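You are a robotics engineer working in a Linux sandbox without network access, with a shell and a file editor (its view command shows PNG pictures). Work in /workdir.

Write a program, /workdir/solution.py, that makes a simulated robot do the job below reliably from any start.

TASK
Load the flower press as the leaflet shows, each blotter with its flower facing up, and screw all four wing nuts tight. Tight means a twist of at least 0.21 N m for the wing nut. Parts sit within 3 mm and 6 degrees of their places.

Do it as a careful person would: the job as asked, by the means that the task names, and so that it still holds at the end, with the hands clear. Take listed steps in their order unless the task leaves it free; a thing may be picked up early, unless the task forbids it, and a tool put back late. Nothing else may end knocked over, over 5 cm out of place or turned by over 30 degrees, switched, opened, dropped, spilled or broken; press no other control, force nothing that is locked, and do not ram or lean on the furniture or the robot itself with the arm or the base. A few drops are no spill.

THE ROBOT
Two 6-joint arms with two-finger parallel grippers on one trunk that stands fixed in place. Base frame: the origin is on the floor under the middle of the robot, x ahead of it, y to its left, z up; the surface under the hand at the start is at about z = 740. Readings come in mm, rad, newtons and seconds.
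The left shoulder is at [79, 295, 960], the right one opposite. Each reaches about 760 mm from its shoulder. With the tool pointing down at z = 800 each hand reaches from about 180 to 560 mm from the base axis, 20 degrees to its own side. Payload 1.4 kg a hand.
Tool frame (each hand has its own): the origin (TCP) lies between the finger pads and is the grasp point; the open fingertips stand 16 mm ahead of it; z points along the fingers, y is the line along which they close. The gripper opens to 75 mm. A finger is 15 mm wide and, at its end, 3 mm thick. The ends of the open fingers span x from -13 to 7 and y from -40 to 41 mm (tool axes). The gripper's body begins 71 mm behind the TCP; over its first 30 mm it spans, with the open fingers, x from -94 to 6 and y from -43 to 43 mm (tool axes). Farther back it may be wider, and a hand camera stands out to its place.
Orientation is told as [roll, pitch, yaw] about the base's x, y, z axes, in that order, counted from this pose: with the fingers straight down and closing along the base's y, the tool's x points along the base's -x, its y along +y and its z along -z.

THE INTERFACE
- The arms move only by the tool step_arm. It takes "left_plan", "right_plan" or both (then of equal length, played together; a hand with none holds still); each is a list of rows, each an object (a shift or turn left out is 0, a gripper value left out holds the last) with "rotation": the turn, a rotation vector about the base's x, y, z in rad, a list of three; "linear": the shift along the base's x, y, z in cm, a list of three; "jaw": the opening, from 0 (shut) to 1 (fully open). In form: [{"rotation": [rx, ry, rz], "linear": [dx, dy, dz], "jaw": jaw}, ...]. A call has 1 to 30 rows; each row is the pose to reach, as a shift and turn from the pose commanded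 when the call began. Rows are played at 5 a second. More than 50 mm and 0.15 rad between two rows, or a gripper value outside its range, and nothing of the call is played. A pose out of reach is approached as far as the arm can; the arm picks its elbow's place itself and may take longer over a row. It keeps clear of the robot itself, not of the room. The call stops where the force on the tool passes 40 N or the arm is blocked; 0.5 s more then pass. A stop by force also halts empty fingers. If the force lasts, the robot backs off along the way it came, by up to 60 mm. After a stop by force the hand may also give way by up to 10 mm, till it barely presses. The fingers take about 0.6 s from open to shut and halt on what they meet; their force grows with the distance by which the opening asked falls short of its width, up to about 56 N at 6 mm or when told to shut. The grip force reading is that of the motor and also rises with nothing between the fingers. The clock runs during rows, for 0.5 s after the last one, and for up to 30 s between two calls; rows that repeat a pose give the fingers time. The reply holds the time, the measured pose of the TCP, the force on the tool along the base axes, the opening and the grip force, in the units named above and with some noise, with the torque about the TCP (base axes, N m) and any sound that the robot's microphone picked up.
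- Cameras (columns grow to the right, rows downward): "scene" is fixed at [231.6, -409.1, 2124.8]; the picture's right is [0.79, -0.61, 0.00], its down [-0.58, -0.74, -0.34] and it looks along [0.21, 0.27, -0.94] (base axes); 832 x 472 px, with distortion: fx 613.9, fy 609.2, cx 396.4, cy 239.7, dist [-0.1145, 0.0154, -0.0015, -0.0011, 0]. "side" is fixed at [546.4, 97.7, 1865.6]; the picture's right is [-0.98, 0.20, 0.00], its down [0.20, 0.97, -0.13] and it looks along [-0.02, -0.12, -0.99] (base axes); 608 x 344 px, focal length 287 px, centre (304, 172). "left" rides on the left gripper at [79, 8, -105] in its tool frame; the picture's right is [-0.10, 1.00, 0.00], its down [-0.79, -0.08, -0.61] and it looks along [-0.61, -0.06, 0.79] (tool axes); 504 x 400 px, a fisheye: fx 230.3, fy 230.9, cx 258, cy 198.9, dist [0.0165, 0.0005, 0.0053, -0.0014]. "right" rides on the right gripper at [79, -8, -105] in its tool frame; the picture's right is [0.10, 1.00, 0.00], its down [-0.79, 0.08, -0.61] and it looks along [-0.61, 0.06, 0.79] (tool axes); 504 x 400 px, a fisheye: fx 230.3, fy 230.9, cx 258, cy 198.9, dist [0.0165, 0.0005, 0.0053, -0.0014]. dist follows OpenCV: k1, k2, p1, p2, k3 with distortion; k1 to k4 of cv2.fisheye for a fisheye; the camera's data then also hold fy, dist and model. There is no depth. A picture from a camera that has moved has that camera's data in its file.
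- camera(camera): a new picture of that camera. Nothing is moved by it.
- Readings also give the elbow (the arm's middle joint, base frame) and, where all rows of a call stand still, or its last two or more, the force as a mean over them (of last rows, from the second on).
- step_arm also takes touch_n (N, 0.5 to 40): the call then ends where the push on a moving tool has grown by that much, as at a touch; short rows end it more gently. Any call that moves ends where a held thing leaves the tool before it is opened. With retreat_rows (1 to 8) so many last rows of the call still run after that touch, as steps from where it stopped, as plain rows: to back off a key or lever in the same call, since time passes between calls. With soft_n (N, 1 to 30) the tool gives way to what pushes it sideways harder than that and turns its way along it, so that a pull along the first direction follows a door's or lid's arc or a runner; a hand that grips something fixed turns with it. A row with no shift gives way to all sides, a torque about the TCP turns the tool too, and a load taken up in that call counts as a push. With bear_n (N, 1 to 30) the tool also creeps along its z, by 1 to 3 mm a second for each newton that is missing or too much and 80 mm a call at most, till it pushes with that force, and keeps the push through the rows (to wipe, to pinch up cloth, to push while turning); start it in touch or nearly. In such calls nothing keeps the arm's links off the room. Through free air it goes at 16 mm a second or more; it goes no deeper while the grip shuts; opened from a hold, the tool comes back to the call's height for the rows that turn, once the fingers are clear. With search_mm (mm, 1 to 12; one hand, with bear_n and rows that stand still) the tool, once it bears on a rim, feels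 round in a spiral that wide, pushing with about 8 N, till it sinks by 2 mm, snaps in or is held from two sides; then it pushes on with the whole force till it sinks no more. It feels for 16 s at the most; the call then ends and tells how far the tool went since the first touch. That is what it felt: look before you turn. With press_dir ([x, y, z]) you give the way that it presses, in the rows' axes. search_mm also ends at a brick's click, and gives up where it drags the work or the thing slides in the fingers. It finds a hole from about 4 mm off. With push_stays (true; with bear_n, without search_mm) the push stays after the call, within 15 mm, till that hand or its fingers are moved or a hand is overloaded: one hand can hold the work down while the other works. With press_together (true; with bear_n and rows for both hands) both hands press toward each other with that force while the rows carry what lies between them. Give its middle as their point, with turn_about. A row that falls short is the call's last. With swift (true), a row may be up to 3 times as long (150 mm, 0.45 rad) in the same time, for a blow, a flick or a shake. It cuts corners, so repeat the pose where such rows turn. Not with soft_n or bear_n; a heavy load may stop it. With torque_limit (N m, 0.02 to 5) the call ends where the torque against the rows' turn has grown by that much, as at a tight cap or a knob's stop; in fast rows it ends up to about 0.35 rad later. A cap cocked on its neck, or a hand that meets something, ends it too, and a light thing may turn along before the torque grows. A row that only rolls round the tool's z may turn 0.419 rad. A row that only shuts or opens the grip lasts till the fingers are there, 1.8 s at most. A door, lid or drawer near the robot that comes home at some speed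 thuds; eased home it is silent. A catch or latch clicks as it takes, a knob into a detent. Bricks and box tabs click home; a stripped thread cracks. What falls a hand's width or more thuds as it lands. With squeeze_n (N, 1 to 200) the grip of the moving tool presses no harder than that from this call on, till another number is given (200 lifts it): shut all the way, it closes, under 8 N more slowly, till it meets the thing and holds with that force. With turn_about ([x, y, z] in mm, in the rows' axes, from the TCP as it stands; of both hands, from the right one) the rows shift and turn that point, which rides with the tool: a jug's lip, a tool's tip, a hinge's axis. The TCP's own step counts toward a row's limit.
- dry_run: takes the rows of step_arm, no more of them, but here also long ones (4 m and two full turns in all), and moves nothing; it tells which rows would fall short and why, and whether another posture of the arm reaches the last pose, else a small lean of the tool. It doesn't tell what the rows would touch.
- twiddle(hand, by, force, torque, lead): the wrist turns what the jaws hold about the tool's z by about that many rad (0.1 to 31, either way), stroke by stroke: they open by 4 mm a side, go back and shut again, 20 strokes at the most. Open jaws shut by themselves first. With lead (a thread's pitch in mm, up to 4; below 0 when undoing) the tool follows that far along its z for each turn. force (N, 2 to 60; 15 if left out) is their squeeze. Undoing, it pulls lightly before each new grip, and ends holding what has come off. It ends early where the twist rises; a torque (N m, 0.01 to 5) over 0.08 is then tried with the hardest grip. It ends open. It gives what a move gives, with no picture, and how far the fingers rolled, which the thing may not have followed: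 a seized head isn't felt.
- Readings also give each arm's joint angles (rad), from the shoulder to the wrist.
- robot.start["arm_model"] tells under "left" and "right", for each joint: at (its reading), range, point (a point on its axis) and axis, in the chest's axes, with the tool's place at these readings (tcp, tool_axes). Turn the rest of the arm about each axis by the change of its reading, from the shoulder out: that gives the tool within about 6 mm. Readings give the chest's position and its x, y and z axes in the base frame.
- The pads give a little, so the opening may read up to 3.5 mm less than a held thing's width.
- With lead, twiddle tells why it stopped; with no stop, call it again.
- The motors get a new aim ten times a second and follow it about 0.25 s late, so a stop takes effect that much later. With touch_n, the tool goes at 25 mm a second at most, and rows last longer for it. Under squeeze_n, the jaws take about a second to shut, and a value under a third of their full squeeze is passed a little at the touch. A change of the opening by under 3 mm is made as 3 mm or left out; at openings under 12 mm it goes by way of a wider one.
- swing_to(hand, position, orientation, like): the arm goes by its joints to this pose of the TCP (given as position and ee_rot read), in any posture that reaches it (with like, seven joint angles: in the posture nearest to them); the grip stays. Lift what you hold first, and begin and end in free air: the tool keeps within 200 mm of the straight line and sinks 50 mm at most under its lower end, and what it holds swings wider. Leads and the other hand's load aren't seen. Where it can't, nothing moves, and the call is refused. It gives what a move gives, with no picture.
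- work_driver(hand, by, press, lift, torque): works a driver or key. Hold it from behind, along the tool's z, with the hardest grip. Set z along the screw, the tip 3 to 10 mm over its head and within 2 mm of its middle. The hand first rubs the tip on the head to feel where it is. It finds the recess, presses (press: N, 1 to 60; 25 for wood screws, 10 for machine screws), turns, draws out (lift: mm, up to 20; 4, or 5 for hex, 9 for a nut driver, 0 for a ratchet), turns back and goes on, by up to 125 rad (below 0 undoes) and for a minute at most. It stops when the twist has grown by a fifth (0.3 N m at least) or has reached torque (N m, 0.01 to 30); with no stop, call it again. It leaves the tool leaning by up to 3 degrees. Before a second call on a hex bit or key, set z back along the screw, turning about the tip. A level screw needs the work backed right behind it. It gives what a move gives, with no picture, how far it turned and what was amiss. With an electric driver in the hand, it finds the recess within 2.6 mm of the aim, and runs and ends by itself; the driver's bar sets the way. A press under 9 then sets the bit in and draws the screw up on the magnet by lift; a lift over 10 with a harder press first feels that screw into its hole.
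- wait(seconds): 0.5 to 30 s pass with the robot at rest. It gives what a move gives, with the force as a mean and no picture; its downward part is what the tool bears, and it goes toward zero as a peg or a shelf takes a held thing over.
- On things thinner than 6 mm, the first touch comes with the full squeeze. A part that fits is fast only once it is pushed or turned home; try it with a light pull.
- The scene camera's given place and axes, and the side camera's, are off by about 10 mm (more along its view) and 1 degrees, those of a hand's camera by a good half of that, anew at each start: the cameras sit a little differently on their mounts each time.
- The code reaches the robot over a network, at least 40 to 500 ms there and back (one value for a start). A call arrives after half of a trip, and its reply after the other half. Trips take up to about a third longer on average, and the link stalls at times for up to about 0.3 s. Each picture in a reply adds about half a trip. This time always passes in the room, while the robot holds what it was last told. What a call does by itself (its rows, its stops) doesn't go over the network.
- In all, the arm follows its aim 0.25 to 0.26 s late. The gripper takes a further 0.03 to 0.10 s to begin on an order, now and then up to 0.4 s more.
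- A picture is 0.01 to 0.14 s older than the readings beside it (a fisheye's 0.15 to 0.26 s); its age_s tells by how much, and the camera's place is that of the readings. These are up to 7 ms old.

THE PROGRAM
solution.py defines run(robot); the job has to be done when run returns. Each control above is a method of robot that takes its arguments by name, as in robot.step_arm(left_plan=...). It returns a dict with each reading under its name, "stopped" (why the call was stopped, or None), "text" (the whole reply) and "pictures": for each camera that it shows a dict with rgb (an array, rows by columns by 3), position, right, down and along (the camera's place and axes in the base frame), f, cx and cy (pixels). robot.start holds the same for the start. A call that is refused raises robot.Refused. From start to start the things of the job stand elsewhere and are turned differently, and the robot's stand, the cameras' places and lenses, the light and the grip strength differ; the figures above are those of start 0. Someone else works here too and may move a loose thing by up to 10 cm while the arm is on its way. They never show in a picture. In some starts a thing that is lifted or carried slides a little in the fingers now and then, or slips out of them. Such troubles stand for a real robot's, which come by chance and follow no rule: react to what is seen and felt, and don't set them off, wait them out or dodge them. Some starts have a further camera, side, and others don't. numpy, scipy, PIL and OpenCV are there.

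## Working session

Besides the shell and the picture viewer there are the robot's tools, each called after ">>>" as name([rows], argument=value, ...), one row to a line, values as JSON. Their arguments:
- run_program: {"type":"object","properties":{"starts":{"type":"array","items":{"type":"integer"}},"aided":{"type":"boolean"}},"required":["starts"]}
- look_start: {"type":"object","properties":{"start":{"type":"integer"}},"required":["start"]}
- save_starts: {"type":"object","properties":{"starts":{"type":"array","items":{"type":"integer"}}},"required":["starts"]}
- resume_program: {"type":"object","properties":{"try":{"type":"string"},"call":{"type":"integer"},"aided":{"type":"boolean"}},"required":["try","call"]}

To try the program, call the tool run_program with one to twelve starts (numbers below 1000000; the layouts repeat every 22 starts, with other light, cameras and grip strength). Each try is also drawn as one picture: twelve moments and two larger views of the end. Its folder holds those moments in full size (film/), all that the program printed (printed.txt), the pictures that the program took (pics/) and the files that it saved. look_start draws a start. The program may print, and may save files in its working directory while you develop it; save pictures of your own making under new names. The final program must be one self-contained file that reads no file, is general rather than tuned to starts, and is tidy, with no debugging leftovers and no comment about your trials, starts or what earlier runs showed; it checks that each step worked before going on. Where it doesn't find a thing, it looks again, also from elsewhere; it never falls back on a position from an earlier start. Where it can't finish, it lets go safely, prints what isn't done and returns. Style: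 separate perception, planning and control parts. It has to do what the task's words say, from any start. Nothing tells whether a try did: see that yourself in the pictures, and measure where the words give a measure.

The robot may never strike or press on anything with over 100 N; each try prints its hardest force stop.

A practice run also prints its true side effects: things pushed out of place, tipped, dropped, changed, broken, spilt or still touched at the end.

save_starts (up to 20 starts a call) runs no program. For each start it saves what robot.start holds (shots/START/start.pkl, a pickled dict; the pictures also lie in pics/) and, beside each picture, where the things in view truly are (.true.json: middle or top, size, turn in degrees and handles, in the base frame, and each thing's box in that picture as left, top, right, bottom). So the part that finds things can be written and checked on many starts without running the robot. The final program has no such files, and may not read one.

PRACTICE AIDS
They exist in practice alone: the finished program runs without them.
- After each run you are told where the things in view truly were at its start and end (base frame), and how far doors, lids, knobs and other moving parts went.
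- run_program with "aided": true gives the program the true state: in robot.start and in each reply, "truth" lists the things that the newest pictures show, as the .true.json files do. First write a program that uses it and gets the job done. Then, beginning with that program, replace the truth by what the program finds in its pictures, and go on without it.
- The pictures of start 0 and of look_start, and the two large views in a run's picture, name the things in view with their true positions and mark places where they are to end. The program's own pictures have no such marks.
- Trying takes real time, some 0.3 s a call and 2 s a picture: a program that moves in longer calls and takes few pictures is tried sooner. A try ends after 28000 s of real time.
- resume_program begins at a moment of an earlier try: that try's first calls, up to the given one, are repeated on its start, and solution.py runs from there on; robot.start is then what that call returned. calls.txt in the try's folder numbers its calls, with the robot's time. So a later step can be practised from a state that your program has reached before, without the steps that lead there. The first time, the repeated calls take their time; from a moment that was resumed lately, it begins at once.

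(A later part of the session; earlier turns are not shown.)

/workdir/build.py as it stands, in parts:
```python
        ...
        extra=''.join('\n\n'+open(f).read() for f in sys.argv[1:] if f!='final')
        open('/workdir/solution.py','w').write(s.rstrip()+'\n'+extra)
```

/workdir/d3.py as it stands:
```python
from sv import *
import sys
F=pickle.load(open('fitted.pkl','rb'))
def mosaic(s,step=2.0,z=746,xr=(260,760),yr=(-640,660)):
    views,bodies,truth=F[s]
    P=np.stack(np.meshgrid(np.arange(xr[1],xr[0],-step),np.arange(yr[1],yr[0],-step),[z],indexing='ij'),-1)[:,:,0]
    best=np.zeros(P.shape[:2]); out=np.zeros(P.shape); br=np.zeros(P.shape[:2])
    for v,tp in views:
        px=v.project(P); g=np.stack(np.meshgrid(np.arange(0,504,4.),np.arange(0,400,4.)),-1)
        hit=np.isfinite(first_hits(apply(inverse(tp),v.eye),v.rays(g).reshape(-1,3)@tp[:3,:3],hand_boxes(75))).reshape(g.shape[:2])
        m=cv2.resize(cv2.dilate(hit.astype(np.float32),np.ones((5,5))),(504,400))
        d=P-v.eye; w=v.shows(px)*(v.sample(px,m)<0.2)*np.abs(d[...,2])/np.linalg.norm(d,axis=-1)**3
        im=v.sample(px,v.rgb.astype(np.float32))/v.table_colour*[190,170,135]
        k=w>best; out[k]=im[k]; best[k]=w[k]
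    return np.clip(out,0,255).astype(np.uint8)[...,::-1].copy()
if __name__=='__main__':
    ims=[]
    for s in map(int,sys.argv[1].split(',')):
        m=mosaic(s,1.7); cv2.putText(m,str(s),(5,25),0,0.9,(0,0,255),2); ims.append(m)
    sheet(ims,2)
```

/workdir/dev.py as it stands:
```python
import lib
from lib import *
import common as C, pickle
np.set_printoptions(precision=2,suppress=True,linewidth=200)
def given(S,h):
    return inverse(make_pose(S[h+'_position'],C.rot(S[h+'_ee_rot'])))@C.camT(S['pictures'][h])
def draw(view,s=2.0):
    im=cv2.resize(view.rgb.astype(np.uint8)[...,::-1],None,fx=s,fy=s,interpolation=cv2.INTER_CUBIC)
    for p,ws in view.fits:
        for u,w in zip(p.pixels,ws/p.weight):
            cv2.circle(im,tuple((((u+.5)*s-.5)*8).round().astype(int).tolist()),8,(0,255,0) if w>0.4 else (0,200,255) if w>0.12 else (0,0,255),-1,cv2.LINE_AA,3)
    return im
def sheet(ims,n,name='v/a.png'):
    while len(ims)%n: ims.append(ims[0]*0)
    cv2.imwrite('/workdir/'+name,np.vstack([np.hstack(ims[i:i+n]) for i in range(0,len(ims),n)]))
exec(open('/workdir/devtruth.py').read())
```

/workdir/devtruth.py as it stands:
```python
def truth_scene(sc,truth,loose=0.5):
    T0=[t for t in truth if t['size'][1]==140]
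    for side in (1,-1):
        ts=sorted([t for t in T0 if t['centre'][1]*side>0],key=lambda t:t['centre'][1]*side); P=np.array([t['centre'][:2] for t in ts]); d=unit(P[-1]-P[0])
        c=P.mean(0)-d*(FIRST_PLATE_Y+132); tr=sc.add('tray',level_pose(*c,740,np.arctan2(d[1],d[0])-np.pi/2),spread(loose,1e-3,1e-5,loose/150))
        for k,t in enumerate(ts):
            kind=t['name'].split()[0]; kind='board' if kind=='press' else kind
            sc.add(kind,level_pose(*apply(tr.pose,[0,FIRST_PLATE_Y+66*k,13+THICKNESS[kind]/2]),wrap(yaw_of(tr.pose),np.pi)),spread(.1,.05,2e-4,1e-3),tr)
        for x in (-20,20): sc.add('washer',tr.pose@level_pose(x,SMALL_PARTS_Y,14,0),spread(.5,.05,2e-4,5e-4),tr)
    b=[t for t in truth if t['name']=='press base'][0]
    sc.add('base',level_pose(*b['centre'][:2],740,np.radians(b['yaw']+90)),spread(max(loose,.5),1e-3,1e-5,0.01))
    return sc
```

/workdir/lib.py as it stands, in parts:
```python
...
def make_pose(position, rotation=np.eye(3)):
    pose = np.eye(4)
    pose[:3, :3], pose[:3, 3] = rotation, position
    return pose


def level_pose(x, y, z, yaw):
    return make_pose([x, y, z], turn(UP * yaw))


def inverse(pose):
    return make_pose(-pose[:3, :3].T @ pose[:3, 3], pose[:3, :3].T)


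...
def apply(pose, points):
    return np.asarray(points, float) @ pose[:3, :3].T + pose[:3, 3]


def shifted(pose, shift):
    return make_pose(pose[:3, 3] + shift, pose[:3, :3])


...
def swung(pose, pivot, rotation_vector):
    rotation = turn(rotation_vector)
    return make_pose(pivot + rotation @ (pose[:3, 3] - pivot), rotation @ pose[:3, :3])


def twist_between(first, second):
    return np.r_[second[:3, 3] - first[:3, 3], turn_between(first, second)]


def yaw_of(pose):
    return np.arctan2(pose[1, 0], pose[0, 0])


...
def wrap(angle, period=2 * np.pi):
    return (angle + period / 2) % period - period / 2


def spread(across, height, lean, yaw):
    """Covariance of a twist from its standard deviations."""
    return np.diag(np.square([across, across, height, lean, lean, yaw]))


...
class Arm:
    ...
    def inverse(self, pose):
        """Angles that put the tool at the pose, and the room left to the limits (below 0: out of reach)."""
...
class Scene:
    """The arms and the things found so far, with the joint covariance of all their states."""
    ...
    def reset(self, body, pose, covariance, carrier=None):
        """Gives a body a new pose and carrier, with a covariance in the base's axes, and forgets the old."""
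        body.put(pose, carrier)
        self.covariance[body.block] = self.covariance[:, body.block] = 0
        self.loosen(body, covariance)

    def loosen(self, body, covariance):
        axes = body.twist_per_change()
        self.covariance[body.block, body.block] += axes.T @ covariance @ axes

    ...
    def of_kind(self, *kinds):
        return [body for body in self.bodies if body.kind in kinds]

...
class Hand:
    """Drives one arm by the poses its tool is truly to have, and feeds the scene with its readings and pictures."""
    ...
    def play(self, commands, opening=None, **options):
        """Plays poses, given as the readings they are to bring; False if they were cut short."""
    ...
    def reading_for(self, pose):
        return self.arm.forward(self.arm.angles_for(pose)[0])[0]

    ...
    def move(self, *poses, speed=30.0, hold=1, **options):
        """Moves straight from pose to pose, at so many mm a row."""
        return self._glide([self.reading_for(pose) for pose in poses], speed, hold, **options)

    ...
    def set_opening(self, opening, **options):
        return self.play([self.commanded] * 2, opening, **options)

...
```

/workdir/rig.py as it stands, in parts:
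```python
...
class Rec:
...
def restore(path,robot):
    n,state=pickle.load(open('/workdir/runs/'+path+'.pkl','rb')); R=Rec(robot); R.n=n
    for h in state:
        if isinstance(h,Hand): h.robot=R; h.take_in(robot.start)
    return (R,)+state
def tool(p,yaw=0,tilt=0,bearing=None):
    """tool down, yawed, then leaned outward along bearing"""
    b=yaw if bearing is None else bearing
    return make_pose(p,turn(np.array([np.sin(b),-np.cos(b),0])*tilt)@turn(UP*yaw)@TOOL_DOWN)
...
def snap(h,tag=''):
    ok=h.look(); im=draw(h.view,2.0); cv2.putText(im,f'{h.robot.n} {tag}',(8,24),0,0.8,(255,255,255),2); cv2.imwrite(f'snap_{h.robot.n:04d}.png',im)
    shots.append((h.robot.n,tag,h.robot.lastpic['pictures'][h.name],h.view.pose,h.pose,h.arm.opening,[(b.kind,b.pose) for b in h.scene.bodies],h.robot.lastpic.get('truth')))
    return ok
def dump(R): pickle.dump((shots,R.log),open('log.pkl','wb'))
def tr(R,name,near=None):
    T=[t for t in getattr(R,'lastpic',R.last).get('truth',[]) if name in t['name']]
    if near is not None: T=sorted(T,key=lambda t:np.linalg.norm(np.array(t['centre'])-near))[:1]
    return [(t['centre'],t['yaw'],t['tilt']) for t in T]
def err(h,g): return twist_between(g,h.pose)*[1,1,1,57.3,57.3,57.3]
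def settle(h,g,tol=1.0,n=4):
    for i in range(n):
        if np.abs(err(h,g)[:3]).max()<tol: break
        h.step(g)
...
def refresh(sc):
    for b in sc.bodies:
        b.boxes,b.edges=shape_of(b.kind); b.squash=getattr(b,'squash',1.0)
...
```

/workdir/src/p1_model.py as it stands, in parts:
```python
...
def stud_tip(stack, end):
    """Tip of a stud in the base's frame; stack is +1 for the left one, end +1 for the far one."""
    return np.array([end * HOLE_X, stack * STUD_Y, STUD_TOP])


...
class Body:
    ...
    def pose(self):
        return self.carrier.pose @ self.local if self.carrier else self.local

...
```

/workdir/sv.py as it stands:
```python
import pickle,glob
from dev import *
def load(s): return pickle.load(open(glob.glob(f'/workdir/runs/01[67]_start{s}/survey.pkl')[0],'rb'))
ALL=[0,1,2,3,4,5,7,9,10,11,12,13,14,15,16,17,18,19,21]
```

View /workdir/v/a.png

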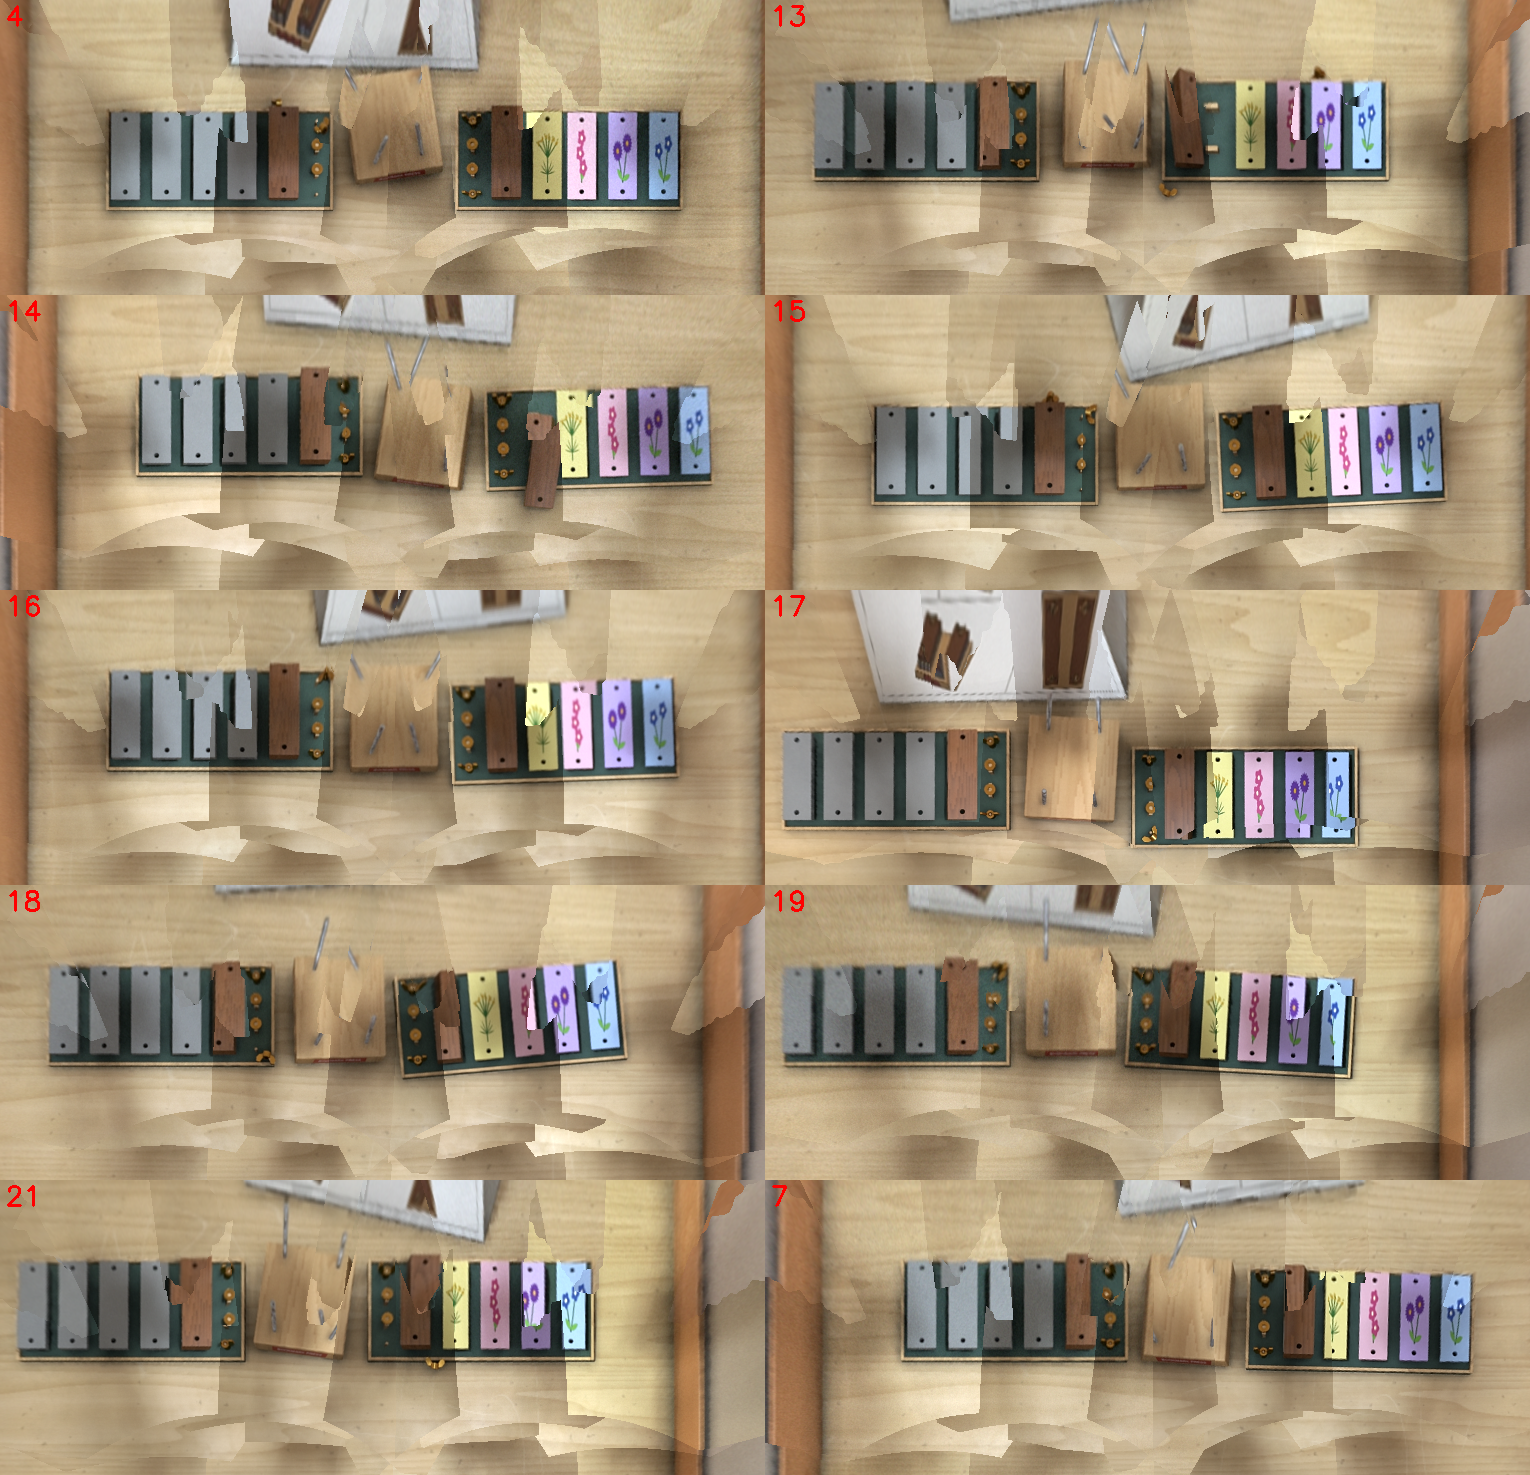

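```bash
cd /workdir
cat > solution.py <<'EOF'
import sys; sys.path.insert(0,'/workdir')
from rig import *
import re
def run(robot):
    R=Rec(robot); sc=Scene(R.start); L,Rt=Hand(R,sc,'left'),Hand(R,sc,'right')
    for h in (L,Rt): h.move(tool([300,330*h.side,900]))
    h=L; first=True
    def dry(ps):
        rows=[{'linear':(t[:3]/10).tolist(),'rotation':t[3:].tolist()} for t in [twist_between(h.commanded,p) for p in ps]]
        return robot.dry_run(left_plan=rows)['text']
    out=open('dry.txt','w')
    for x,y in [(140,44),(160,44),(180,44),(200,44),(220,44),(240,44),(160,90),(180,90),(160,130),(180,-44),(220,-44),(260,-44),(160,200),(160,300),(200,300)]:
        b=np.arctan2(y-300,x-60); yaws=b+np.radians(np.arange(115,-116,-10))
        yaws=yaws[yaws>-3.1]
        t=dry([tool([x,y,817],a) for a in yaws])
        print(x,y,'bearing %.0f'%np.degrees(b),'first yaw %.0f'%np.degrees(yaws[0]),'n',len(yaws),t,file=out)
    out.close()
EOF
```

```text
(no output)
```

>>> run_program(starts=[17], aided=true)

```text
start 17: the program ran to its end; ended at 8 s after 17 calls; force stops 0; side effects: none; picture: runs/018_start17/film.png
truly, at the start (base frame, mm): press base middle [449.0, 139.0, 774.0], turned -93.0 degrees; felt pad middle [438.0, 593.0, 756.0], turned -90.0 degrees; pink flower blotter middle [408.0, -179.0, 755.0], turned -90.0 degrees; felt pad middle [438.0, 527.0, 756.0], turned -90.0 degrees; yellow flower blotter middle [408.0, -113.0, 755.0], turned -90.0 degrees; press board middle [438.0, 329.0, 759.0], turned -90.0 degrees; felt pad middle [438.0, 461.0, 756.0], turned -90.0 degrees; blue flower blotter middle [408.0, -311.0, 755.0], turned -90.0 degrees; felt pad middle [438.0, 395.0, 756.0], turned -90.0 degrees;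 purple flower blotter middle [408.0, -245.0, 755.0], turned -90.0 degrees; press board middle [408.0, -47.0, 759.0], turned -90.0 degrees; brass washer middle [418.0, 274.0, 754.0], turned -90.0 degrees; brass washer middle [458.0, 274.0, 754.0], turned -90.0 degrees; brass washer middle [387.0, 8.0, 754.0], turned -90.0 degrees; brass washer middle [427.0, 8.0, 754.0], turned -90.0 degrees; wing nut middle [378.0, 274.0, 753.0], turned -90.0 degrees
truly, at the end (base frame, mm): press base middle [449.0, 139.0, 774.0], turned -93.0 degrees; felt pad middle [438.0, 593.0, 756.0], turned -90.0 degrees; pink flower blotter middle [408.0, -179.0, 755.0], turned -90.0 degrees; felt pad middle [438.0, 527.0, 756.0], turned -90.0 degrees; yellow flower blotter middle [408.0, -113.0, 755.0], turned -90.0 degrees; press board middle [438.0, 329.0, 759.0], turned -90.0 degrees; felt pad middle [438.0, 461.0, 756.0], turned -90.0 degrees; blue flower blotter middle [408.0, -311.0, 755.0], turned -90.0 degrees; felt pad middle [438.0, 395.0, 756.0], turned -90.0 degrees; purple flower blotter middle [408.0, -245.0, 755.0], turned -90.0 degrees; press board middle [408.0, -47.0, 759.0], turned -90.0 degrees; brass washer middle [418.0, 274.0, 754.0], turned -90.0 degrees; brass washer middle [458.0, 274.0, 754.0], turned -90.0 degrees; brass washer middle [387.0, 8.0, 754.0], turned -90.0 degrees; brass washer middle [427.0, 8.0, 754.0], turned -90.0 degrees; wing nut middle [378.0, 274.0, 753.0], turned -90.0 degrees
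```

```bash
cd /workdir && cut -c1-900 runs/018_start17/dry.txt | head -60
```

```text
140 44 bearing -73 first yaw 42 n 22 left hand would fall short: row 1, 2, 3, 4, 5, 6, 7, 8, 9, 10, 11, 12, 13, 14, 15, 16, 17, 18, 19, 20, 21, 22 (row 1: the arm would meet the robot's body; short by 111.0 mm and 0.244 rad; no clear posture reaches the last pose from here)
160 44 bearing -69 first yaw 46 n 23 left hand would fall short: row 1, 2, 3, 4, 5, 6, 7, 8, 9, 10, 11, 12, 13, 14, 15, 16, 17, 18, 19, 20, 21, 22, 23 (row 1: the arm would meet the robot's body; short by 87.0 mm and 0.227 rad; no clear posture reaches the last pose from here)
180 44 bearing -65 first yaw 50 n 23 left hand would fall short: row 1, 2, 3, 4, 5, 6, 8, 9, 10, 11, 12, 13, 14, 15, 16, 17, 18, 19, 20, 21, 22, 23 (row 1: the arm would meet the robot's body; short by 60.0 mm and 0.157 rad; no clear posture reaches the last pose from here)
200 44 bearing -61 first yaw 54 n 24 left hand would fall short: row 1, 2, 3, 10, 11, 12, 13, 14, 15, 16, 17, 18, 19, 20, 21, 22, 23, 24 (row 1: the arm would meet the robot's body; short by 29.0 mm and 0.087 rad; no clear posture reaches the last pose from here)
220 44 bearing -58 first yaw 57 n 24 left hand would fall short: row 15, 16, 17, 18, 19, 20, 21, 22, 23, 24 (row 15: the arm would meet the robot's body; short by 0.0 mm and 0.192 rad; no clear posture reaches the last pose from here; it does with the tool turned by [-0.035, 0.262, 0.0] rad about the base axes)
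240 44 bearing -55 first yaw 60 n 24 left hand would fall short: row 19, 20, 21, 22, 23, 24 (row 19: the arm would meet the robot's body; short by 0.0 mm and 0.122 rad; another posture of the arm reaches the last pose)
160 90 bearing -65 first yaw 50 n 23 left hand would fall short: row 1, 2, 3, 4, 5, 6, 7, 8, 9, 10, 11, 12, 13, 14, 15, 16, 17, 18, 19, 20, 21, 22, 23 (row 1: the arm would meet the robot's body; short by 79.0 mm and 0.227 rad; no clear posture reaches the last pose from here)
180 90 bearing -60 first yaw 55 n 24 left hand would fall short: row 1, 2, 3, 4, 5, 6, 7, 8, 9, 10, 11, 12, 13, 14, 15, 16, 17, 18, 19, 20, 21, 22, 23, 24 (row 1: the arm would meet the robot's body; short by 57.0 mm and 0.192 rad; no clear posture reaches the last pose from here)
160 130 bearing -60 first yaw 55 n 24 left hand would fall short: row 1, 2, 3, 4, 5, 6, 7, 8, 9, 10, 11, 12, 13, 14, 15, 16, 17, 18, 19, 20, 21, 22, 23, 24 (row 1: the arm would meet the robot's body; short by 74.0 mm and 0.279 rad; no clear posture reaches the last pose from here)
180 -44 bearing -71 first yaw 44 n 23 left hand would fall short: row 1, 2, 3, 4, 5, 7, 8, 9, 10, 11, 12, 13, 14, 15, 16, 17, 18, 19, 20, 21, 22, 23 (row 1: the arm would meet the robot's body; short by 66.0 mm and 0.122 rad; no clear posture reaches the last pose from here)
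220 -44 bearing -65 first yaw 50 n 23 left hand would fall short: row 14, 15, 16, 17, 18, 19, 20, 21, 22, 23 (row 14: the arm would meet the robot's body; short by 0.0 mm and 0.14 rad; no clear posture reaches the last pose from here; it does with the tool turned by [-0.052, 0.262, 0.0] rad about the base axes)
260 -44 bearing -60 first yaw 55 n 24 every row is in reach
160 200 bearing -45 first yaw 70 n 24 left hand would fall short: row 1, 2, 3, 4, 5, 6, 7, 8, 9, 10, 11, 12, 13, 14, 15, 16, 17, 18, 19, 20, 21, 22, 23, 24 (row 1: the arm would meet the robot's body; short by 65.0 mm and 0.384 rad; no clear posture reaches the last pose from here)
160 300 bearing 0 first yaw 115 n 24 left hand would fall short: row 1, 2, 3, 4, 5, 6, 7, 8, 9, 10, 11, 12, 13, 14, 15, 16, 17, 18, 19, 20, 21, 22, 23, 24 (row 1: the arm would meet the robot's body; short by 58.0 mm and 0.698 rad; no clear posture reaches the last pose from here)
200 300 bearing 0 first yaw 115 n 24 left hand would fall short: row 1, 2, 3, 4, 5, 6, 7, 8, 9, 10, 11, 12, 13, 14, 15, 16, 17, 18, 19, 20, 21, 22, 23, 24 (row 1: the arm would meet the robot's body; short by 24.0 mm and 0.349 rad; no clear posture reaches the last pose from here)
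```

```bash
cd /workdir
cat > solution.py <<'EOF'
import sys; sys.path.insert(0,'/workdir')
from rig import *
def run(robot):
    R,sc,L,Rt=restore('014_start6/seated',robot); refresh(sc)
    base=sc.of_kind('base')[0]; h=L
    try:
        w=sc.of_kind('nut')[0]; stack,end=1,-1
        hy=lambda: yaw_of(h.pose@make_pose([0,0,0],TOOL_DOWN))
        def look(tag):
            sc.loosen(w,spread(.05,.05,.002,.08)); sc.loosen(base,spread(2,1e-3,1e-5,.04)); ok=snap(h,tag)
            dq=h.arm.inverse(h.commanded)[0]-h.arm.angles; n=tr(R,'nut',w.position); b=tr(R,'base')
            print(R.n,tag,int(ok),'hand %.1f z %.1f'%(np.degrees(hy()),h.pose[2,3]),'dq',(dq*1000).round().astype(int),'F',R.last.get('left_force'),'T',R.last['left_torque'],'w',h.arm.opening,'nut',n and n[0][:2],'base',b and b[0][:2],'rel',n and b and n[0][1]-b[0][1])
            return n
        axis=lambda: apply(base.pose,stud_tip(stack,end))
        def twist(angle,dz=0,rate=0.35,hold=1,**kw):
            n=int(np.ceil(abs(angle)/rate)); p=h.commanded; piv=p[:3,3]+axis()-h.pose[:3,3]; ax=h.reading[:3,:3]@h.pose[:3,:3].T@UP
            cs=[swung(p,piv,ax*angle*(i+1)/n) for i in range(n)]
            return h.play(cs+cs[-1:]*hold,**kw)
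        def regrip(sq):
            h.set_opening(46); sc.reset(w,base.pose@level_pose(*(stud_tip(stack,end)-[0,0,4.5]),yaw_of(w.pose)-yaw_of(base.pose)),spread(.1,.5,0.002,0.08),base); n=look('open')
            g=lambda yaw: tool(np.r_[axis()[:2],803.5-4],yaw)@make_pose([2,0,-16])
            ny=np.radians(n[0][1]+90) if n else yaw_of(w.pose)
            y=wrap(ny+np.pi/2+0.35,np.pi)-0.35; y0=hy()
            n=6; cs=[h.reading_for(g(y0+(y-y0)*(i+1)/n)) for i in range(n)]; h.play(cs+cs[-1:],swift=True); look('back'); settle(h,g(y)); print(err(h,g(y)))
            h.set_opening(0,squeeze_n=sq); look('shut')
        def press(d,steps):
            for k in range(steps):
                h.play([shifted(h.commanded,[0,0,-d/2])]+[shifted(h.commanded,[0,0,-d])]*3); look('press')
        regrip(200); c=h.commanded; press(6,3); h.play([c]*3); look('eased')
        for lim in (0.25,0.35,0.5,0.7):
            regrip(200); h.play([h.commanded]*12,bear_n=15); print(R.last['text'][-420:].split('chest axes')[-1]); look('bear')
            twist(-0.87,rate=0.03,hold=0,bear_n=15,torque_limit=lim); look('lim%.2f'%lim)
            if not h.stopped: h.play([swung(h.commanded,h.commanded[:3,3],-UP*0.01*i) for i in range(1,20)],torque_limit=0.02); look('sync')
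        h.set_opening(46); look('open')
    finally: dump(R)
EOF
```

```text
(no output)
```

>>> resume_program(try="014_start6", call=723, aided=true)

```text
start 6: the program crashed; ended at 845 s after 45 calls; force stops 0; side effects: fp board0 is still touched; picture: runs/019_start6/film.png
truly, at the start (base frame, mm): press base middle [551.0, -10.0, 774.0], turned -95.0 degrees; felt pad middle [545.0, 445.0, 756.0], turned -88.0 degrees; pink flower blotter middle [538.0, -331.0, 755.0], turned -90.0 degrees; felt pad middle [547.0, 379.0, 756.0], turned -88.0 degrees; yellow flower blotter middle [538.0, -265.0, 755.0], turned -90.0 degrees; press board middle [553.0, 181.0, 759.0], turned -88.0 degrees; felt pad middle [549.0, 313.0, 756.0], turned -88.0 degrees; blue flower blotter middle [538.0, -463.0, 755.0], turned -90.0 degrees; felt pad middle [551.0, 247.0, 756.0], turned -88.0 degrees; purple flower blotter middle [538.0, -397.0, 755.0], turned -90.0 degrees; press board middle [538.0, -199.0, 759.0], turned -90.0 degrees; brass washer middle [534.0, 125.0, 754.0], turned -88.0 degrees; brass washer middle [574.0, 126.0, 754.0], turned -88.0 degrees; brass washer middle [518.0, -144.0, 754.0], turned -90.0 degrees; brass washer middle [558.0, -144.0, 754.0], turned -90.0 degrees; wing nut middle [494.0, 124.0, 753.0], turned -88.0 degrees
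truly, at the end (base frame, mm): press base middle [345.0, 10.0, 774.0], turned -91.0 degrees; felt pad middle [345.0, -34.0, 775.0], turned -91.0 degrees; pink flower blotter middle [347.0, 55.0, 770.0], turned -91.0 degrees; felt pad middle [346.0, 53.0, 774.0], turned -91.0 degrees; yellow flower blotter middle [347.0, 54.0, 779.0], turned -91.0 degrees; press board middle [345.0, 54.0, 787.0], turned -91.0 degrees; felt pad middle [345.0, -35.0, 765.0], turned -91.0 degrees; blue flower blotter middle [346.0, -35.0, 770.0], turned -91.0 degrees; felt pad middle [345.0, 55.0, 765.0], turned -91.0 degrees; purple flower blotter middle [346.0, -35.0, 780.0], turned -91.0 degrees; press board middle [345.0, -34.0, 787.0], turned -90.0 degrees; brass washer middle [288.0, 54.0, 793.0], turned -109.0 degrees; brass washer middle [403.0, 53.0, 794.0], turned -90.0 degrees; brass washer middle [287.0, -33.0, 794.0], turned -91.0 degrees; brass washer middle [406.0, -23.0, 794.0], turned 43.0 degrees; wing nut middle [288.0, 55.0, 803.0], turned -109.0 degrees
-18.0
753 back 1 hand -110.3 z 813.7 dq [-11  -8  -6  64 -66  -4] F [-0.8, 2.4, 16.6] T [0.11, 0.35, -0.06] w 45.5 nut ([290.0, 55.0, 803.0], -110.0) base ([347.0, 9.0, 774.0], -92.0) rel -18.0
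[-1.8  -1.27 -4.18 -0.39  0.27 -0.21]
759 shut 0 hand -110.4 z 811.6 dq [  1 -29 -12 176 -92  11] F [3.4, -0.4, 9.1] T [-0.07, -0.25, -0.06] w 15.7 nut ([288.0, 55.0, 803.0], -109.0) base ([345.0, 10.0, 774.0], -91.0) rel -18.0
: [[1.0, 0.0, 0.0001], [0.0, 1.0, 0.0], [-0.0001, 0.0, 1.0]]
761 bear 1 hand -110.4 z 812.2 dq [ -1 -24 -22 190 -93   7] F [4.3, -0.7, 16.3] T [-0.05, -0.1, -0.06] w 15.7 nut ([288.0, 55.0, 803.0], -109.0) base ([345.0, 10.0, 774.0], -91.0) rel -18.0
763 lim0.35 1 hand -133.4 z 810.9 dq [  30  -97   54  194  -42 -421] F [3.1, -1.2, 16.7] T [0.02, -0.05, -0.01] w 15.7 nut ([288.0, 55.0, 803.0], -109.0) base ([345.0, 10.0, 774.0], -91.0) rel -18.0
765 sync 1 hand -134.0 z 811.0 dq [  39 -123   92  181  -13 -589] F [1.2, 0.4, 16.5] T [-0.1, -0.05, 0.02] w 15.7 nut ([288.0, 55.0, 803.0], -109.0) base ([345.0, 10.0, 774.0], -91.0) rel -18.0
767 open 0 hand -134.5 z 809.5 dq [  38 -124   88  191   -3 -581] F [2.0, -1.0, 14.6] T [-0.16, -0.33, -0.02] w 45.8 nut ([288.0, 55.0, 803.0], -109.0) base ([345.0, 10.0, 774.0], -91.0) rel -18.0
Traceback (most recent call last):
  File "solution.py", line 31, in run
    regrip(200); h.play([h.commanded]*12,bear_n=15); print(R.last['text'][-420:].split('chest axes')[-1]); look('bear')
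    ~~~~~~^^^^^
  File "solution.py", line 24, in regrip
    n=6; cs=[h.reading_for(g(y0+(y-y0)*(i+1)/n)) for i in range(n)]; h.play(cs+cs[-1:],swift=True); look('back'); settle(h,g(y)); print(err(h,g(y)))
                                                                     ~~~~~~^^^^^^^^^^^^^^^^^^^^^^^
  File "/workdir/lib.py", line 785, in play
    self.take_in(self.robot.step_arm(**{self.name + "_plan": rows}, **options))
                 ~~~~~~~~~~~~~~~~~~~^^^^^^^^^^^^^^^^^^^^^^^^^^^^^^^^^^^^^^^^^^
  File "/workdir/rig.py", line 11, in g
    rep=f(**kw); self.n+=1
Refused: row 1 steps farther than a row can; nothing moved
```

```bash
cd /workdir && head -40 runs/019_start6/printed.txt | cut -c1-330
```

```text
725 open 1 hand 26.3 z 817.6 dq [-2 -1  2 -8 -2 -3] F [-1.2, 0.6, -0.5] T [-0.02, 0.0, -0.03] w 46.4 nut ([292.0, 56.0, 803.0], -54.0) base ([348.0, 9.0, 774.0], -92.0) rel 38.0
727 back 0 hand -53.4 z 816.2 dq [ -3   2  -1  -3  -2 -12] F [-0.8, 1.5, -0.5] T [-0.02, 0.0, 0.02] w 46.4 nut ([292.0, 56.0, 803.0], -54.0) base ([348.0, 9.0, 774.0], -92.0) rel 38.0
[-0.82 -0.37  0.66  0.15  0.    0.56]
729 shut 1 hand -53.6 z 815.9 dq [-3 -3  5 -8 -5 -9] F [-0.1, 1.3, 0.6] T [0.0, -0.02, 0.02] w 11.9 nut ([290.0, 55.0, 803.0], -54.0) base ([347.0, 9.0, 774.0], -92.0) rel 38.0
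731 press 1 hand -53.6 z 815.5 dq [ -2   9  12 -24  -5 -10] F [0.1, 1.5, 3.0] T [-0.03, 0.04, 0.01] w 11.9 nut ([290.0, 55.0, 803.0], -54.0) base ([347.0, 9.0, 774.0], -92.0) rel 38.0
733 press 1 hand -53.6 z 815.5 dq [ -3  21  20 -44  -5  -9] F [-0.1, 0.6, 5.8] T [-0.06, 0.08, 0.0] w 11.9 nut ([290.0, 55.0, 803.0], -54.0) base ([347.0, 9.0, 774.0], -92.0) rel 38.0
735 press 1 hand -53.6 z 815.3 dq [ -2  33  27 -63  -5 -11] F [1.1, -0.9, 8.7] T [-0.01, 0.03, 0.0] w 11.9 nut ([290.0, 55.0, 803.0], -54.0) base ([347.0, 9.0, 774.0], -92.0) rel 38.0
737 eased 1 hand -53.6 z 816.0 dq [-1 -3  6 -8 -5 -9] F [0.1, 0.0, 0.4] T [0.05, -0.02, -0.03] w 11.9 nut ([290.0, 55.0, 803.0], -54.0) base ([347.0, 9.0, 774.0], -92.0) rel 38.0
739 open 0 hand -53.6 z 816.0 dq [ -2  -3   6  -9  -5 -10] F [-0.5, -0.1, 0.6] T [0.01, -0.02, -0.03] w 45.8 nut ([290.0, 55.0, 803.0], -54.0) base ([347.0, 9.0, 774.0], -92.0) rel 38.0
741 back 0 hand -53.5 z 814.8 dq [ -3  -7   6  -8  -6 -12] F [0.7, -1.4, 0.1] T [0.02, 0.0, -0.02] w 45.8 nut ([290.0, 55.0, 803.0], -54.0) base ([347.0, 9.0, 774.0], -92.0) rel 38.0
[-0.75  0.09 -0.7   0.58  0.08  0.5 ]
743 shut 1 hand -53.5 z 813.5 dq [ -3  -5  -1  -2  -6 -12] F [-1.7, 0.8, 0.4] T [0.04, 0.03, 0.02] w 11.9 nut ([290.0, 55.0, 803.0], -53.0) base ([347.0, 9.0, 774.0], -92.0) rel 39.0
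: [[1.0, 0.0, 0.0001], [0.0, 1.0, 0.0], [-0.0001, 0.0, 1.0]]
745 bear 1 hand -53.6 z 812.6 dq [ -4  -5  -6   8  -5 -12] F [0.4, 0.3, 13.2] T [-0.03, 0.03, -0.04] w 11.9 nut ([290.0, 55.0, 803.0], -53.0) base ([347.0, 9.0, 774.0], -92.0) rel 39.0
747 lim0.25 1 hand -102.8 z 812.8 dq [-10  -8 -13  24 -20 -27] F [-0.5, -0.7, 18.7] T [0.0, 0.07, -0.02] w 11.9 nut ([290.0, 55.0, 803.0], -100.0) base ([347.0, 9.0, 774.0], -92.0) rel -8.0
749 sync 1 hand -113.4 z 812.9 dq [-11 -10 -13  29 -25 -34] F [-2.7, 0.7, 16.4] T [-0.06, 0.05, 0.06] w 11.9 nut ([290.0, 55.0, 803.0], -110.0) base ([347.0, 9.0, 774.0], -92.0) rel -18.0
751 open 1 hand -114.4 z 813.6 dq [ -9  -9 -14  80 -50 -15] F [-0.4, 0.5, 14.4] T [0.16, 0.28, 0.04] w 45.8 nut ([290.0, 55.0, 803.0], -110.0) base ([347.0, 9.0, 774.0], -92.0) rel -18.0
753 back 1 hand -110.3 z 813.7 dq [-11  -8  -6  64 -66  -4] F [-0.8, 2.4, 16.6] T [0.11, 0.35, -0.06] w 45.5 nut ([290.0, 55.0, 803.0], -110.0) base ([347.0, 9.0, 774.0], -92.0) rel -18.0
[-1.8  -1.27 -4.18 -0.39  0.27 -0.21]
759 shut 0 hand -110.4 z 811.6 dq [  1 -29 -12 176 -92  11] F [3.4, -0.4, 9.1] T [-0.07, -0.25, -0.06] w 15.7 nut ([288.0, 55.0, 803.0], -109.0) base ([345.0, 10.0, 774.0], -91.0) rel -18.0
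: [[1.0, 0.0, 0.0001], [0.0, 1.0, 0.0], [-0.0001, 0.0, 1.0]]
761 bear 1 hand -110.4 z 812.2 dq [ -1 -24 -22 190 -93   7] F [4.3, -0.7, 16.3] T [-0.05, -0.1, -0.06] w 15.7 nut ([288.0, 55.0, 803.0], -109.0) base ([345.0, 10.0, 774.0], -91.0) rel -18.0
763 lim0.35 1 hand -133.4 z 810.9 dq [  30  -97   54  194  -42 -421] F [3.1, -1.2, 16.7] T [0.02, -0.05, -0.01] w 15.7 nut ([288.0, 55.0, 803.0], -109.0) base ([345.0, 10.0, 774.0], -91.0) rel -18.0
765 sync 1 hand -134.0 z 811.0 dq [  39 -123   92  181  -13 -589] F [1.2, 0.4, 16.5] T [-0.1, -0.05, 0.02] w 15.7 nut ([288.0, 55.0, 803.0], -109.0) base ([345.0, 10.0, 774.0], -91.0) rel -18.0
767 open 0 hand -134.5 z 809.5 dq [  38 -124   88  191   -3 -581] F [2.0, -1.0, 14.6] T [-0.16, -0.33, -0.02] w 45.8 nut ([288.0, 55.0, 803.0], -109.0) base ([345.0, 10.0, 774.0], -91.0) rel -18.0
Traceback (most recent call last):
  File "solution.py", line 31, in run
    regrip(200); h.play([h.commanded]*12,bear_n=15); print(R.last['text'][-420:].split('chest axes')[-1]); look('bear')
    ~~~~~~^^^^^
  File "solution.py", line 24, in regrip
    n=6; cs=[h.reading_for(g(y0+(y-y0)*(i+1)/n)) for i in range(n)]; h.play(cs+cs[-1:],swift=True); look('back'); settle(h,g(y)); print(err(h,g(y)))
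                                                                     ~~~~~~^^^^^^^^^^^^^^^^^^^^^^^
  File "/workdir/lib.py", line 785, in play
    self.take_in(self.robot.step_arm(**{self.name + "_plan": rows}, **options))
                 ~~~~~~~~~~~~~~~~~~~^^^^^^^^^^^^^^^^^^^^^^^^^^^^^^^^^^^^^^^^^^
  File "/workdir/rig.py", line 11, in g
```

```bash
cd /workdir && cat > e1.py <<'EOF'
import pickle,numpy as np,sys
from dev import *
shots,log=pickle.load(open(f'runs/{sys.argv[1]}/log.pkl','rb'))
reps={n:r for n,k,kw,r in log}
for n,tag,pic,vp,hp,op,bodies,truth in shots:
    f=lambda name:[(t['centre'],t['yaw'],t['tilt'],t['foot_top_z']) for t in truth if name in t['name'] and np.hypot(t['centre'][0]-290,t['centre'][1]-55)<(15 if name!='board' else 70)]
    r=reps.get(n-1,{})
    print(n,tag,'z%.1f'%hp[2,3],'Tz',r.get('left_torque',[0,0,0])[2],'Fz',r.get('left_force',[0,0,0])[2],'W',[(a[0][2],a[1],a[2]) for a in f('washer')],'N',[(a[0][2],a[1],a[2]) for a in f('nut')],'B',[(a[1],a[2],a[3]) for a in f('board')])
if len(sys.argv)>2: print(reps[int(sys.argv[2])]['text'])
EOF
python3 e1.py 019_start6 746; python3 e1.py 015_start6 | awk 'NR%2==0' | cut -c1-120
```

```text
725 open z817.6 Tz -0.03 Fz -0.5 W [(795.0, -93.0, 0)] N [(803.0, -54.0, 0)] B [(-92.0, 0, [782.0, 794.0])]
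727 back z816.2 Tz 0.02 Fz -0.5 W [(795.0, -93.0, 0)] N [(803.0, -54.0, 0)] B [(-92.0, 0, [782.0, 794.0])]
729 shut z815.9 Tz 0.02 Fz 0.6 W [(795.0, -93.0, 0)] N [(803.0, -54.0, 0)] B [(-92.0, 0, [782.0, 794.0])]
731 press z815.5 Tz 0.01 Fz 3.0 W [(795.0, -93.0, 0)] N [(803.0, -54.0, 0)] B [(-92.0, 0, [782.0, 794.0])]
733 press z815.5 Tz 0.0 Fz 5.8 W [(795.0, -93.0, 0)] N [(803.0, -54.0, 0)] B [(-92.0, 0, [782.0, 794.0])]
735 press z815.3 Tz 0.0 Fz 8.7 W [(795.0, -93.0, 0)] N [(803.0, -54.0, 0)] B [(-92.0, 0, [782.0, 794.0])]
737 eased z816.0 Tz -0.03 Fz 0.4 W [(795.0, -93.0, 0)] N [(803.0, -54.0, 0)] B [(-92.0, 0, [782.0, 794.0])]
739 open z816.0 Tz -0.03 Fz 0.6 W [(795.0, -93.0, 0)] N [(803.0, -54.0, 0)] B [(-92.0, 0, [782.0, 794.0])]
741 back z814.8 Tz -0.02 Fz 0.1 W [(795.0, -93.0, 0)] N [(803.0, -54.0, 0)] B [(-92.0, 0, [782.0, 794.0])]
743 shut z813.5 Tz 0.02 Fz 0.4 W [(795.0, -93.0, 0)] N [(803.0, -53.0, 0)] B [(-92.0, 0, [782.0, 794.0])]
745 bear z812.6 Tz -0.04 Fz 13.2 W [(795.0, -92.0, 0)] N [(803.0, -53.0, 0)] B [(-92.0, 0, [782.0, 794.0])]
747 lim0.25 z812.8 Tz -0.02 Fz 18.7 W [(794.0, -93.0, 0)] N [(803.0, -100.0, 0)] B [(-92.0, 0, [781.0, 793.0])]
749 sync z812.9 Tz 0.06 Fz 16.4 W [(794.0, -93.0, 0)] N [(803.0, -110.0, 0)] B [(-92.0, 0, [781.0, 793.0])]
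751 open z813.6 Tz 0.04 Fz 14.4 W [(794.0, -93.0, 2)] N [(803.0, -110.0, 0)] B [(-92.0, 0, [780.0, 793.0])]
753 back z813.7 Tz -0.06 Fz 16.6 W [(794.0, -92.0, 5)] N [(803.0, -110.0, 0)] B [(-92.0, 0, [780.0, 792.0])]
759 shut z811.6 Tz -0.06 Fz 9.1 W [(794.0, -87.0, 0)] N [(803.0, -109.0, 0)] B [(-91.0, 0, [781.0, 794.0])]
761 bear z812.2 Tz -0.06 Fz 16.3 W [(794.0, -87.0, 0)] N [(803.0, -109.0, 0)] B [(-91.0, 0, [781.0, 794.0])]
763 lim0.35 z810.9 Tz -0.01 Fz 16.7 W [(793.0, -110.0, 3)] N [(803.0, -109.0, 0)] B [(-91.0, 1, [780.0, 793.0])]
765 sync z811.0 Tz 0.02 Fz 16.5 W [(793.0, -111.0, 3)] N [(803.0, -109.0, 0)] B [(-91.0, 1, [780.0, 793.0])]
767 open z809.5 Tz -0.02 Fz 14.6 W [(793.0, -109.0, 5)] N [(803.0, -109.0, 0)] B [(-91.0, 5, [778.0, 795.0])]
clock: 814.7
left_position: [289.3, 58.0, 809.2]
left_ee_rot: [-0.016, -0.01, -1.804]
left_force: [-0.5, -0.7, 18.7]
left_torque: [0.0, 0.07, -0.02]
left_width: 11.9
left_grasp_force: 50.9
left_joint angles: [0.906, 0.518, 0.0, 1.88, 0.752, 1.553, -0.899]
left_elbow: [153.1, 181.0, 1189.2]
right_position: [329.0, -328.6, 898.8]
right_ee_rot: [-0.019, 0.019, -0.1]
right_force: [-0.1, 0.6, -0.6]
right_torque: [-0.03, -0.03, 0.01]
right_width: 30.2
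right_grasp_force: 0.1
right_joint angles: [-0.094, 0.227, 0.0, 1.904, 1.03, 1.59, 0.005]
right_elbow: [138.9, -306.8, 1216.9]
left joints allow a turn about the tool's z of: [1.047, -3.142]
chest position: [-0.2, -0.1, 960.0]
chest axes: [[1.0, 0.0, 0.0002], [0.0, 1.0, 0.0], [-0.0002, 0.0, 1.0]]
727 back z814.7 Tz 0.01 Fz -0.7 W [(795.0, -93.0, 0)] N [(803.0, -54.0, 0)] B [(-92.0, 0, [782.0, 794.0])]
731 more z814.5 Tz 0.01 Fz 0.0 W [(795.0, -93.0, 0)] N [(803.0, -54.0, 0)] B [(-92.0, 0, [782.0, 794.0])]
735 more z814.1 Tz 0.14 Fz 0.7 W [(795.0, -93.0, 0)] N [(803.0, -54.0, 0)] B [(-92.0, 0, [782.0, 794.0])]
739 more z814.1 Tz 0.23 Fz 0.0 W [(795.0, -93.0, 0)] N [(803.0, -62.0, 0)] B [(-92.0, 0, [782.0, 794.0])]
743 more z814.1 Tz 0.33 Fz -0.2 W [(795.0, -93.0, 0)] N [(803.0, -70.0, 0)] B [(-92.0, 0, [782.0, 794.0])]
747 more z814.0 Tz 0.17 Fz -0.1 W [(795.0, -101.0, 0)] N [(803.0, -81.0, 0)] B [(-100.0, 0, [782.0, 794.0])]
751 more z814.3 Tz 0.24 Fz 0.1 W [(795.0, -108.0, 0)] N [(803.0, -89.0, 0)] B [(-108.0, 0, [782.0, 794.0])]
755 open z814.5 Tz 0.07 Fz -0.6 W [(795.0, -112.0, 0)] N [(803.0, -94.0, 0)] B [(-111.0, 0, [782.0, 794.0])]
761 shut z813.9 Tz -0.07 Fz 0.9 W [(795.0, -112.0, 0)] N [(803.0, -94.0, 0)] B [(-111.0, 0, [782.0, 794.0])]
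765 more z814.1 Tz 0.1 Fz -0.9 W [(795.0, -113.0, 0)] N [(803.0, -101.0, 0)] B [(-112.0, 0, [782.0, 794.0])]
769 more z813.8 Tz 0.1 Fz -0.2 W [(795.0, -113.0, 0)] N [(803.0, -103.0, 0)] B [(-112.0, 0, [782.0, 794.0])]
773 more z813.7 Tz 0.01 Fz 1.2 W [(794.0, -113.0, 0)] N [(803.0, -110.0, 0)] B [(-112.0, 0, [782.0, 794.0])]
777 more z814.3 Tz -0.02 Fz 0.2 W [(795.0, -113.0, 0)] N [(803.0, -110.0, 0)] B [(-112.0, 0, [782.0, 794.0])]
781 more z814.0 Tz -0.04 Fz 0.0 W [(795.0, -113.0, 0)] N [(803.0, -110.0, 0)] B [(-112.0, 0, [782.0, 794.0])]
785 back z815.3 Tz 0.02 Fz -1.3 W [(795.0, -113.0, 0)] N [(803.0, -110.0, 0)] B [(-112.0, 0, [782.0, 794.0])]
790 more z814.3 Tz 0.29 Fz 0.1 W [(795.0, -112.0, 0)] N [(803.0, -93.0, 0)] B [(-111.0, 0, [782.0, 794.0])]
794 more z814.4 Tz 0.22 Fz -0.2 W [(795.0, -115.0, 0)] N [(803.0, -97.0, 0)] B [(-114.0, 0, [782.0, 794.0])]
798 more z814.3 Tz 0.1 Fz 0.4 W [(795.0, -115.0, 0)] N [(803.0, -97.0, 0)] B [(-114.0, 0, [782.0, 794.0])]
802 more z814.1 Tz 0.04 Fz 0.9 W [(795.0, -115.0, 0)] N [(803.0, -97.0, 0)] B [(-114.0, 0, [782.0, 794.0])]
806 more z814.3 Tz 0.27 Fz 0.2 W [(795.0, -116.0, 0)] N [(803.0, -98.0, 0)] B [(-115.0, 0, [782.0, 794.0])]
810 more z814.4 Tz 0.24 Fz 1.2 W [(795.0, -125.0, 0)] N [(803.0, -108.0, 0)] B [(-124.0, 0, [782.0, 794.0])]
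814 open z814.3 Tz 0.07 Fz 0.0 W [(795.0, -129.0, 0)] N [(803.0, -113.0, 0)] B [(-128.0, 0, [782.0, 794.0])]
```

```bash
cd /workdir
python3 - <<'EOF'
s=open('/workdir/solution.py').read()
a=s.index("        def press(d,steps):"); b=s.index("    finally")
s=s[:a]+'''        def press(d):
            c=h.commanded; h.play([shifted(c,[0,0,-d*k/4]) for k in (1,2,3,4,4)]); look('press')
        regrip(200); press(26)
        for k in range(14):
            twist(-0.07,rate=0.035,hold=2); look('more')
            if R.last['left_torque'][2]>0.5: break
        twist(0.05,rate=0.035); press(-26)
        for lim in (0.2,0.3,0.45,0.7):
            regrip(200); press(26); twist(-0.87,rate=0.03,hold=0,torque_limit=lim); look('lim%.2f'%lim)
            if not h.stopped: press(-26)
        h.set_opening(46); look('open')
'''+s[b:]
s=s.replace("803.5-4","803.5-3").replace("settle(h,g(y));","settle(h,g(y),0.7);").replace("'F',R.last.get('left_force'),'T',R.last['left_torque']","'F',R.last.get('left_force'),'Tz',R.last['left_torque'][2],'W',[t[0][2] for t in tr(R,'washer',w.position)]").replace("'nut',n and n[0][:2],'base',b and b[0][:2]","'nut',n and n[0][1],'base',b and b[0][:2]")
open('/workdir/solution.py','w').write(s)
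EOF
```

```text
(no output)
```

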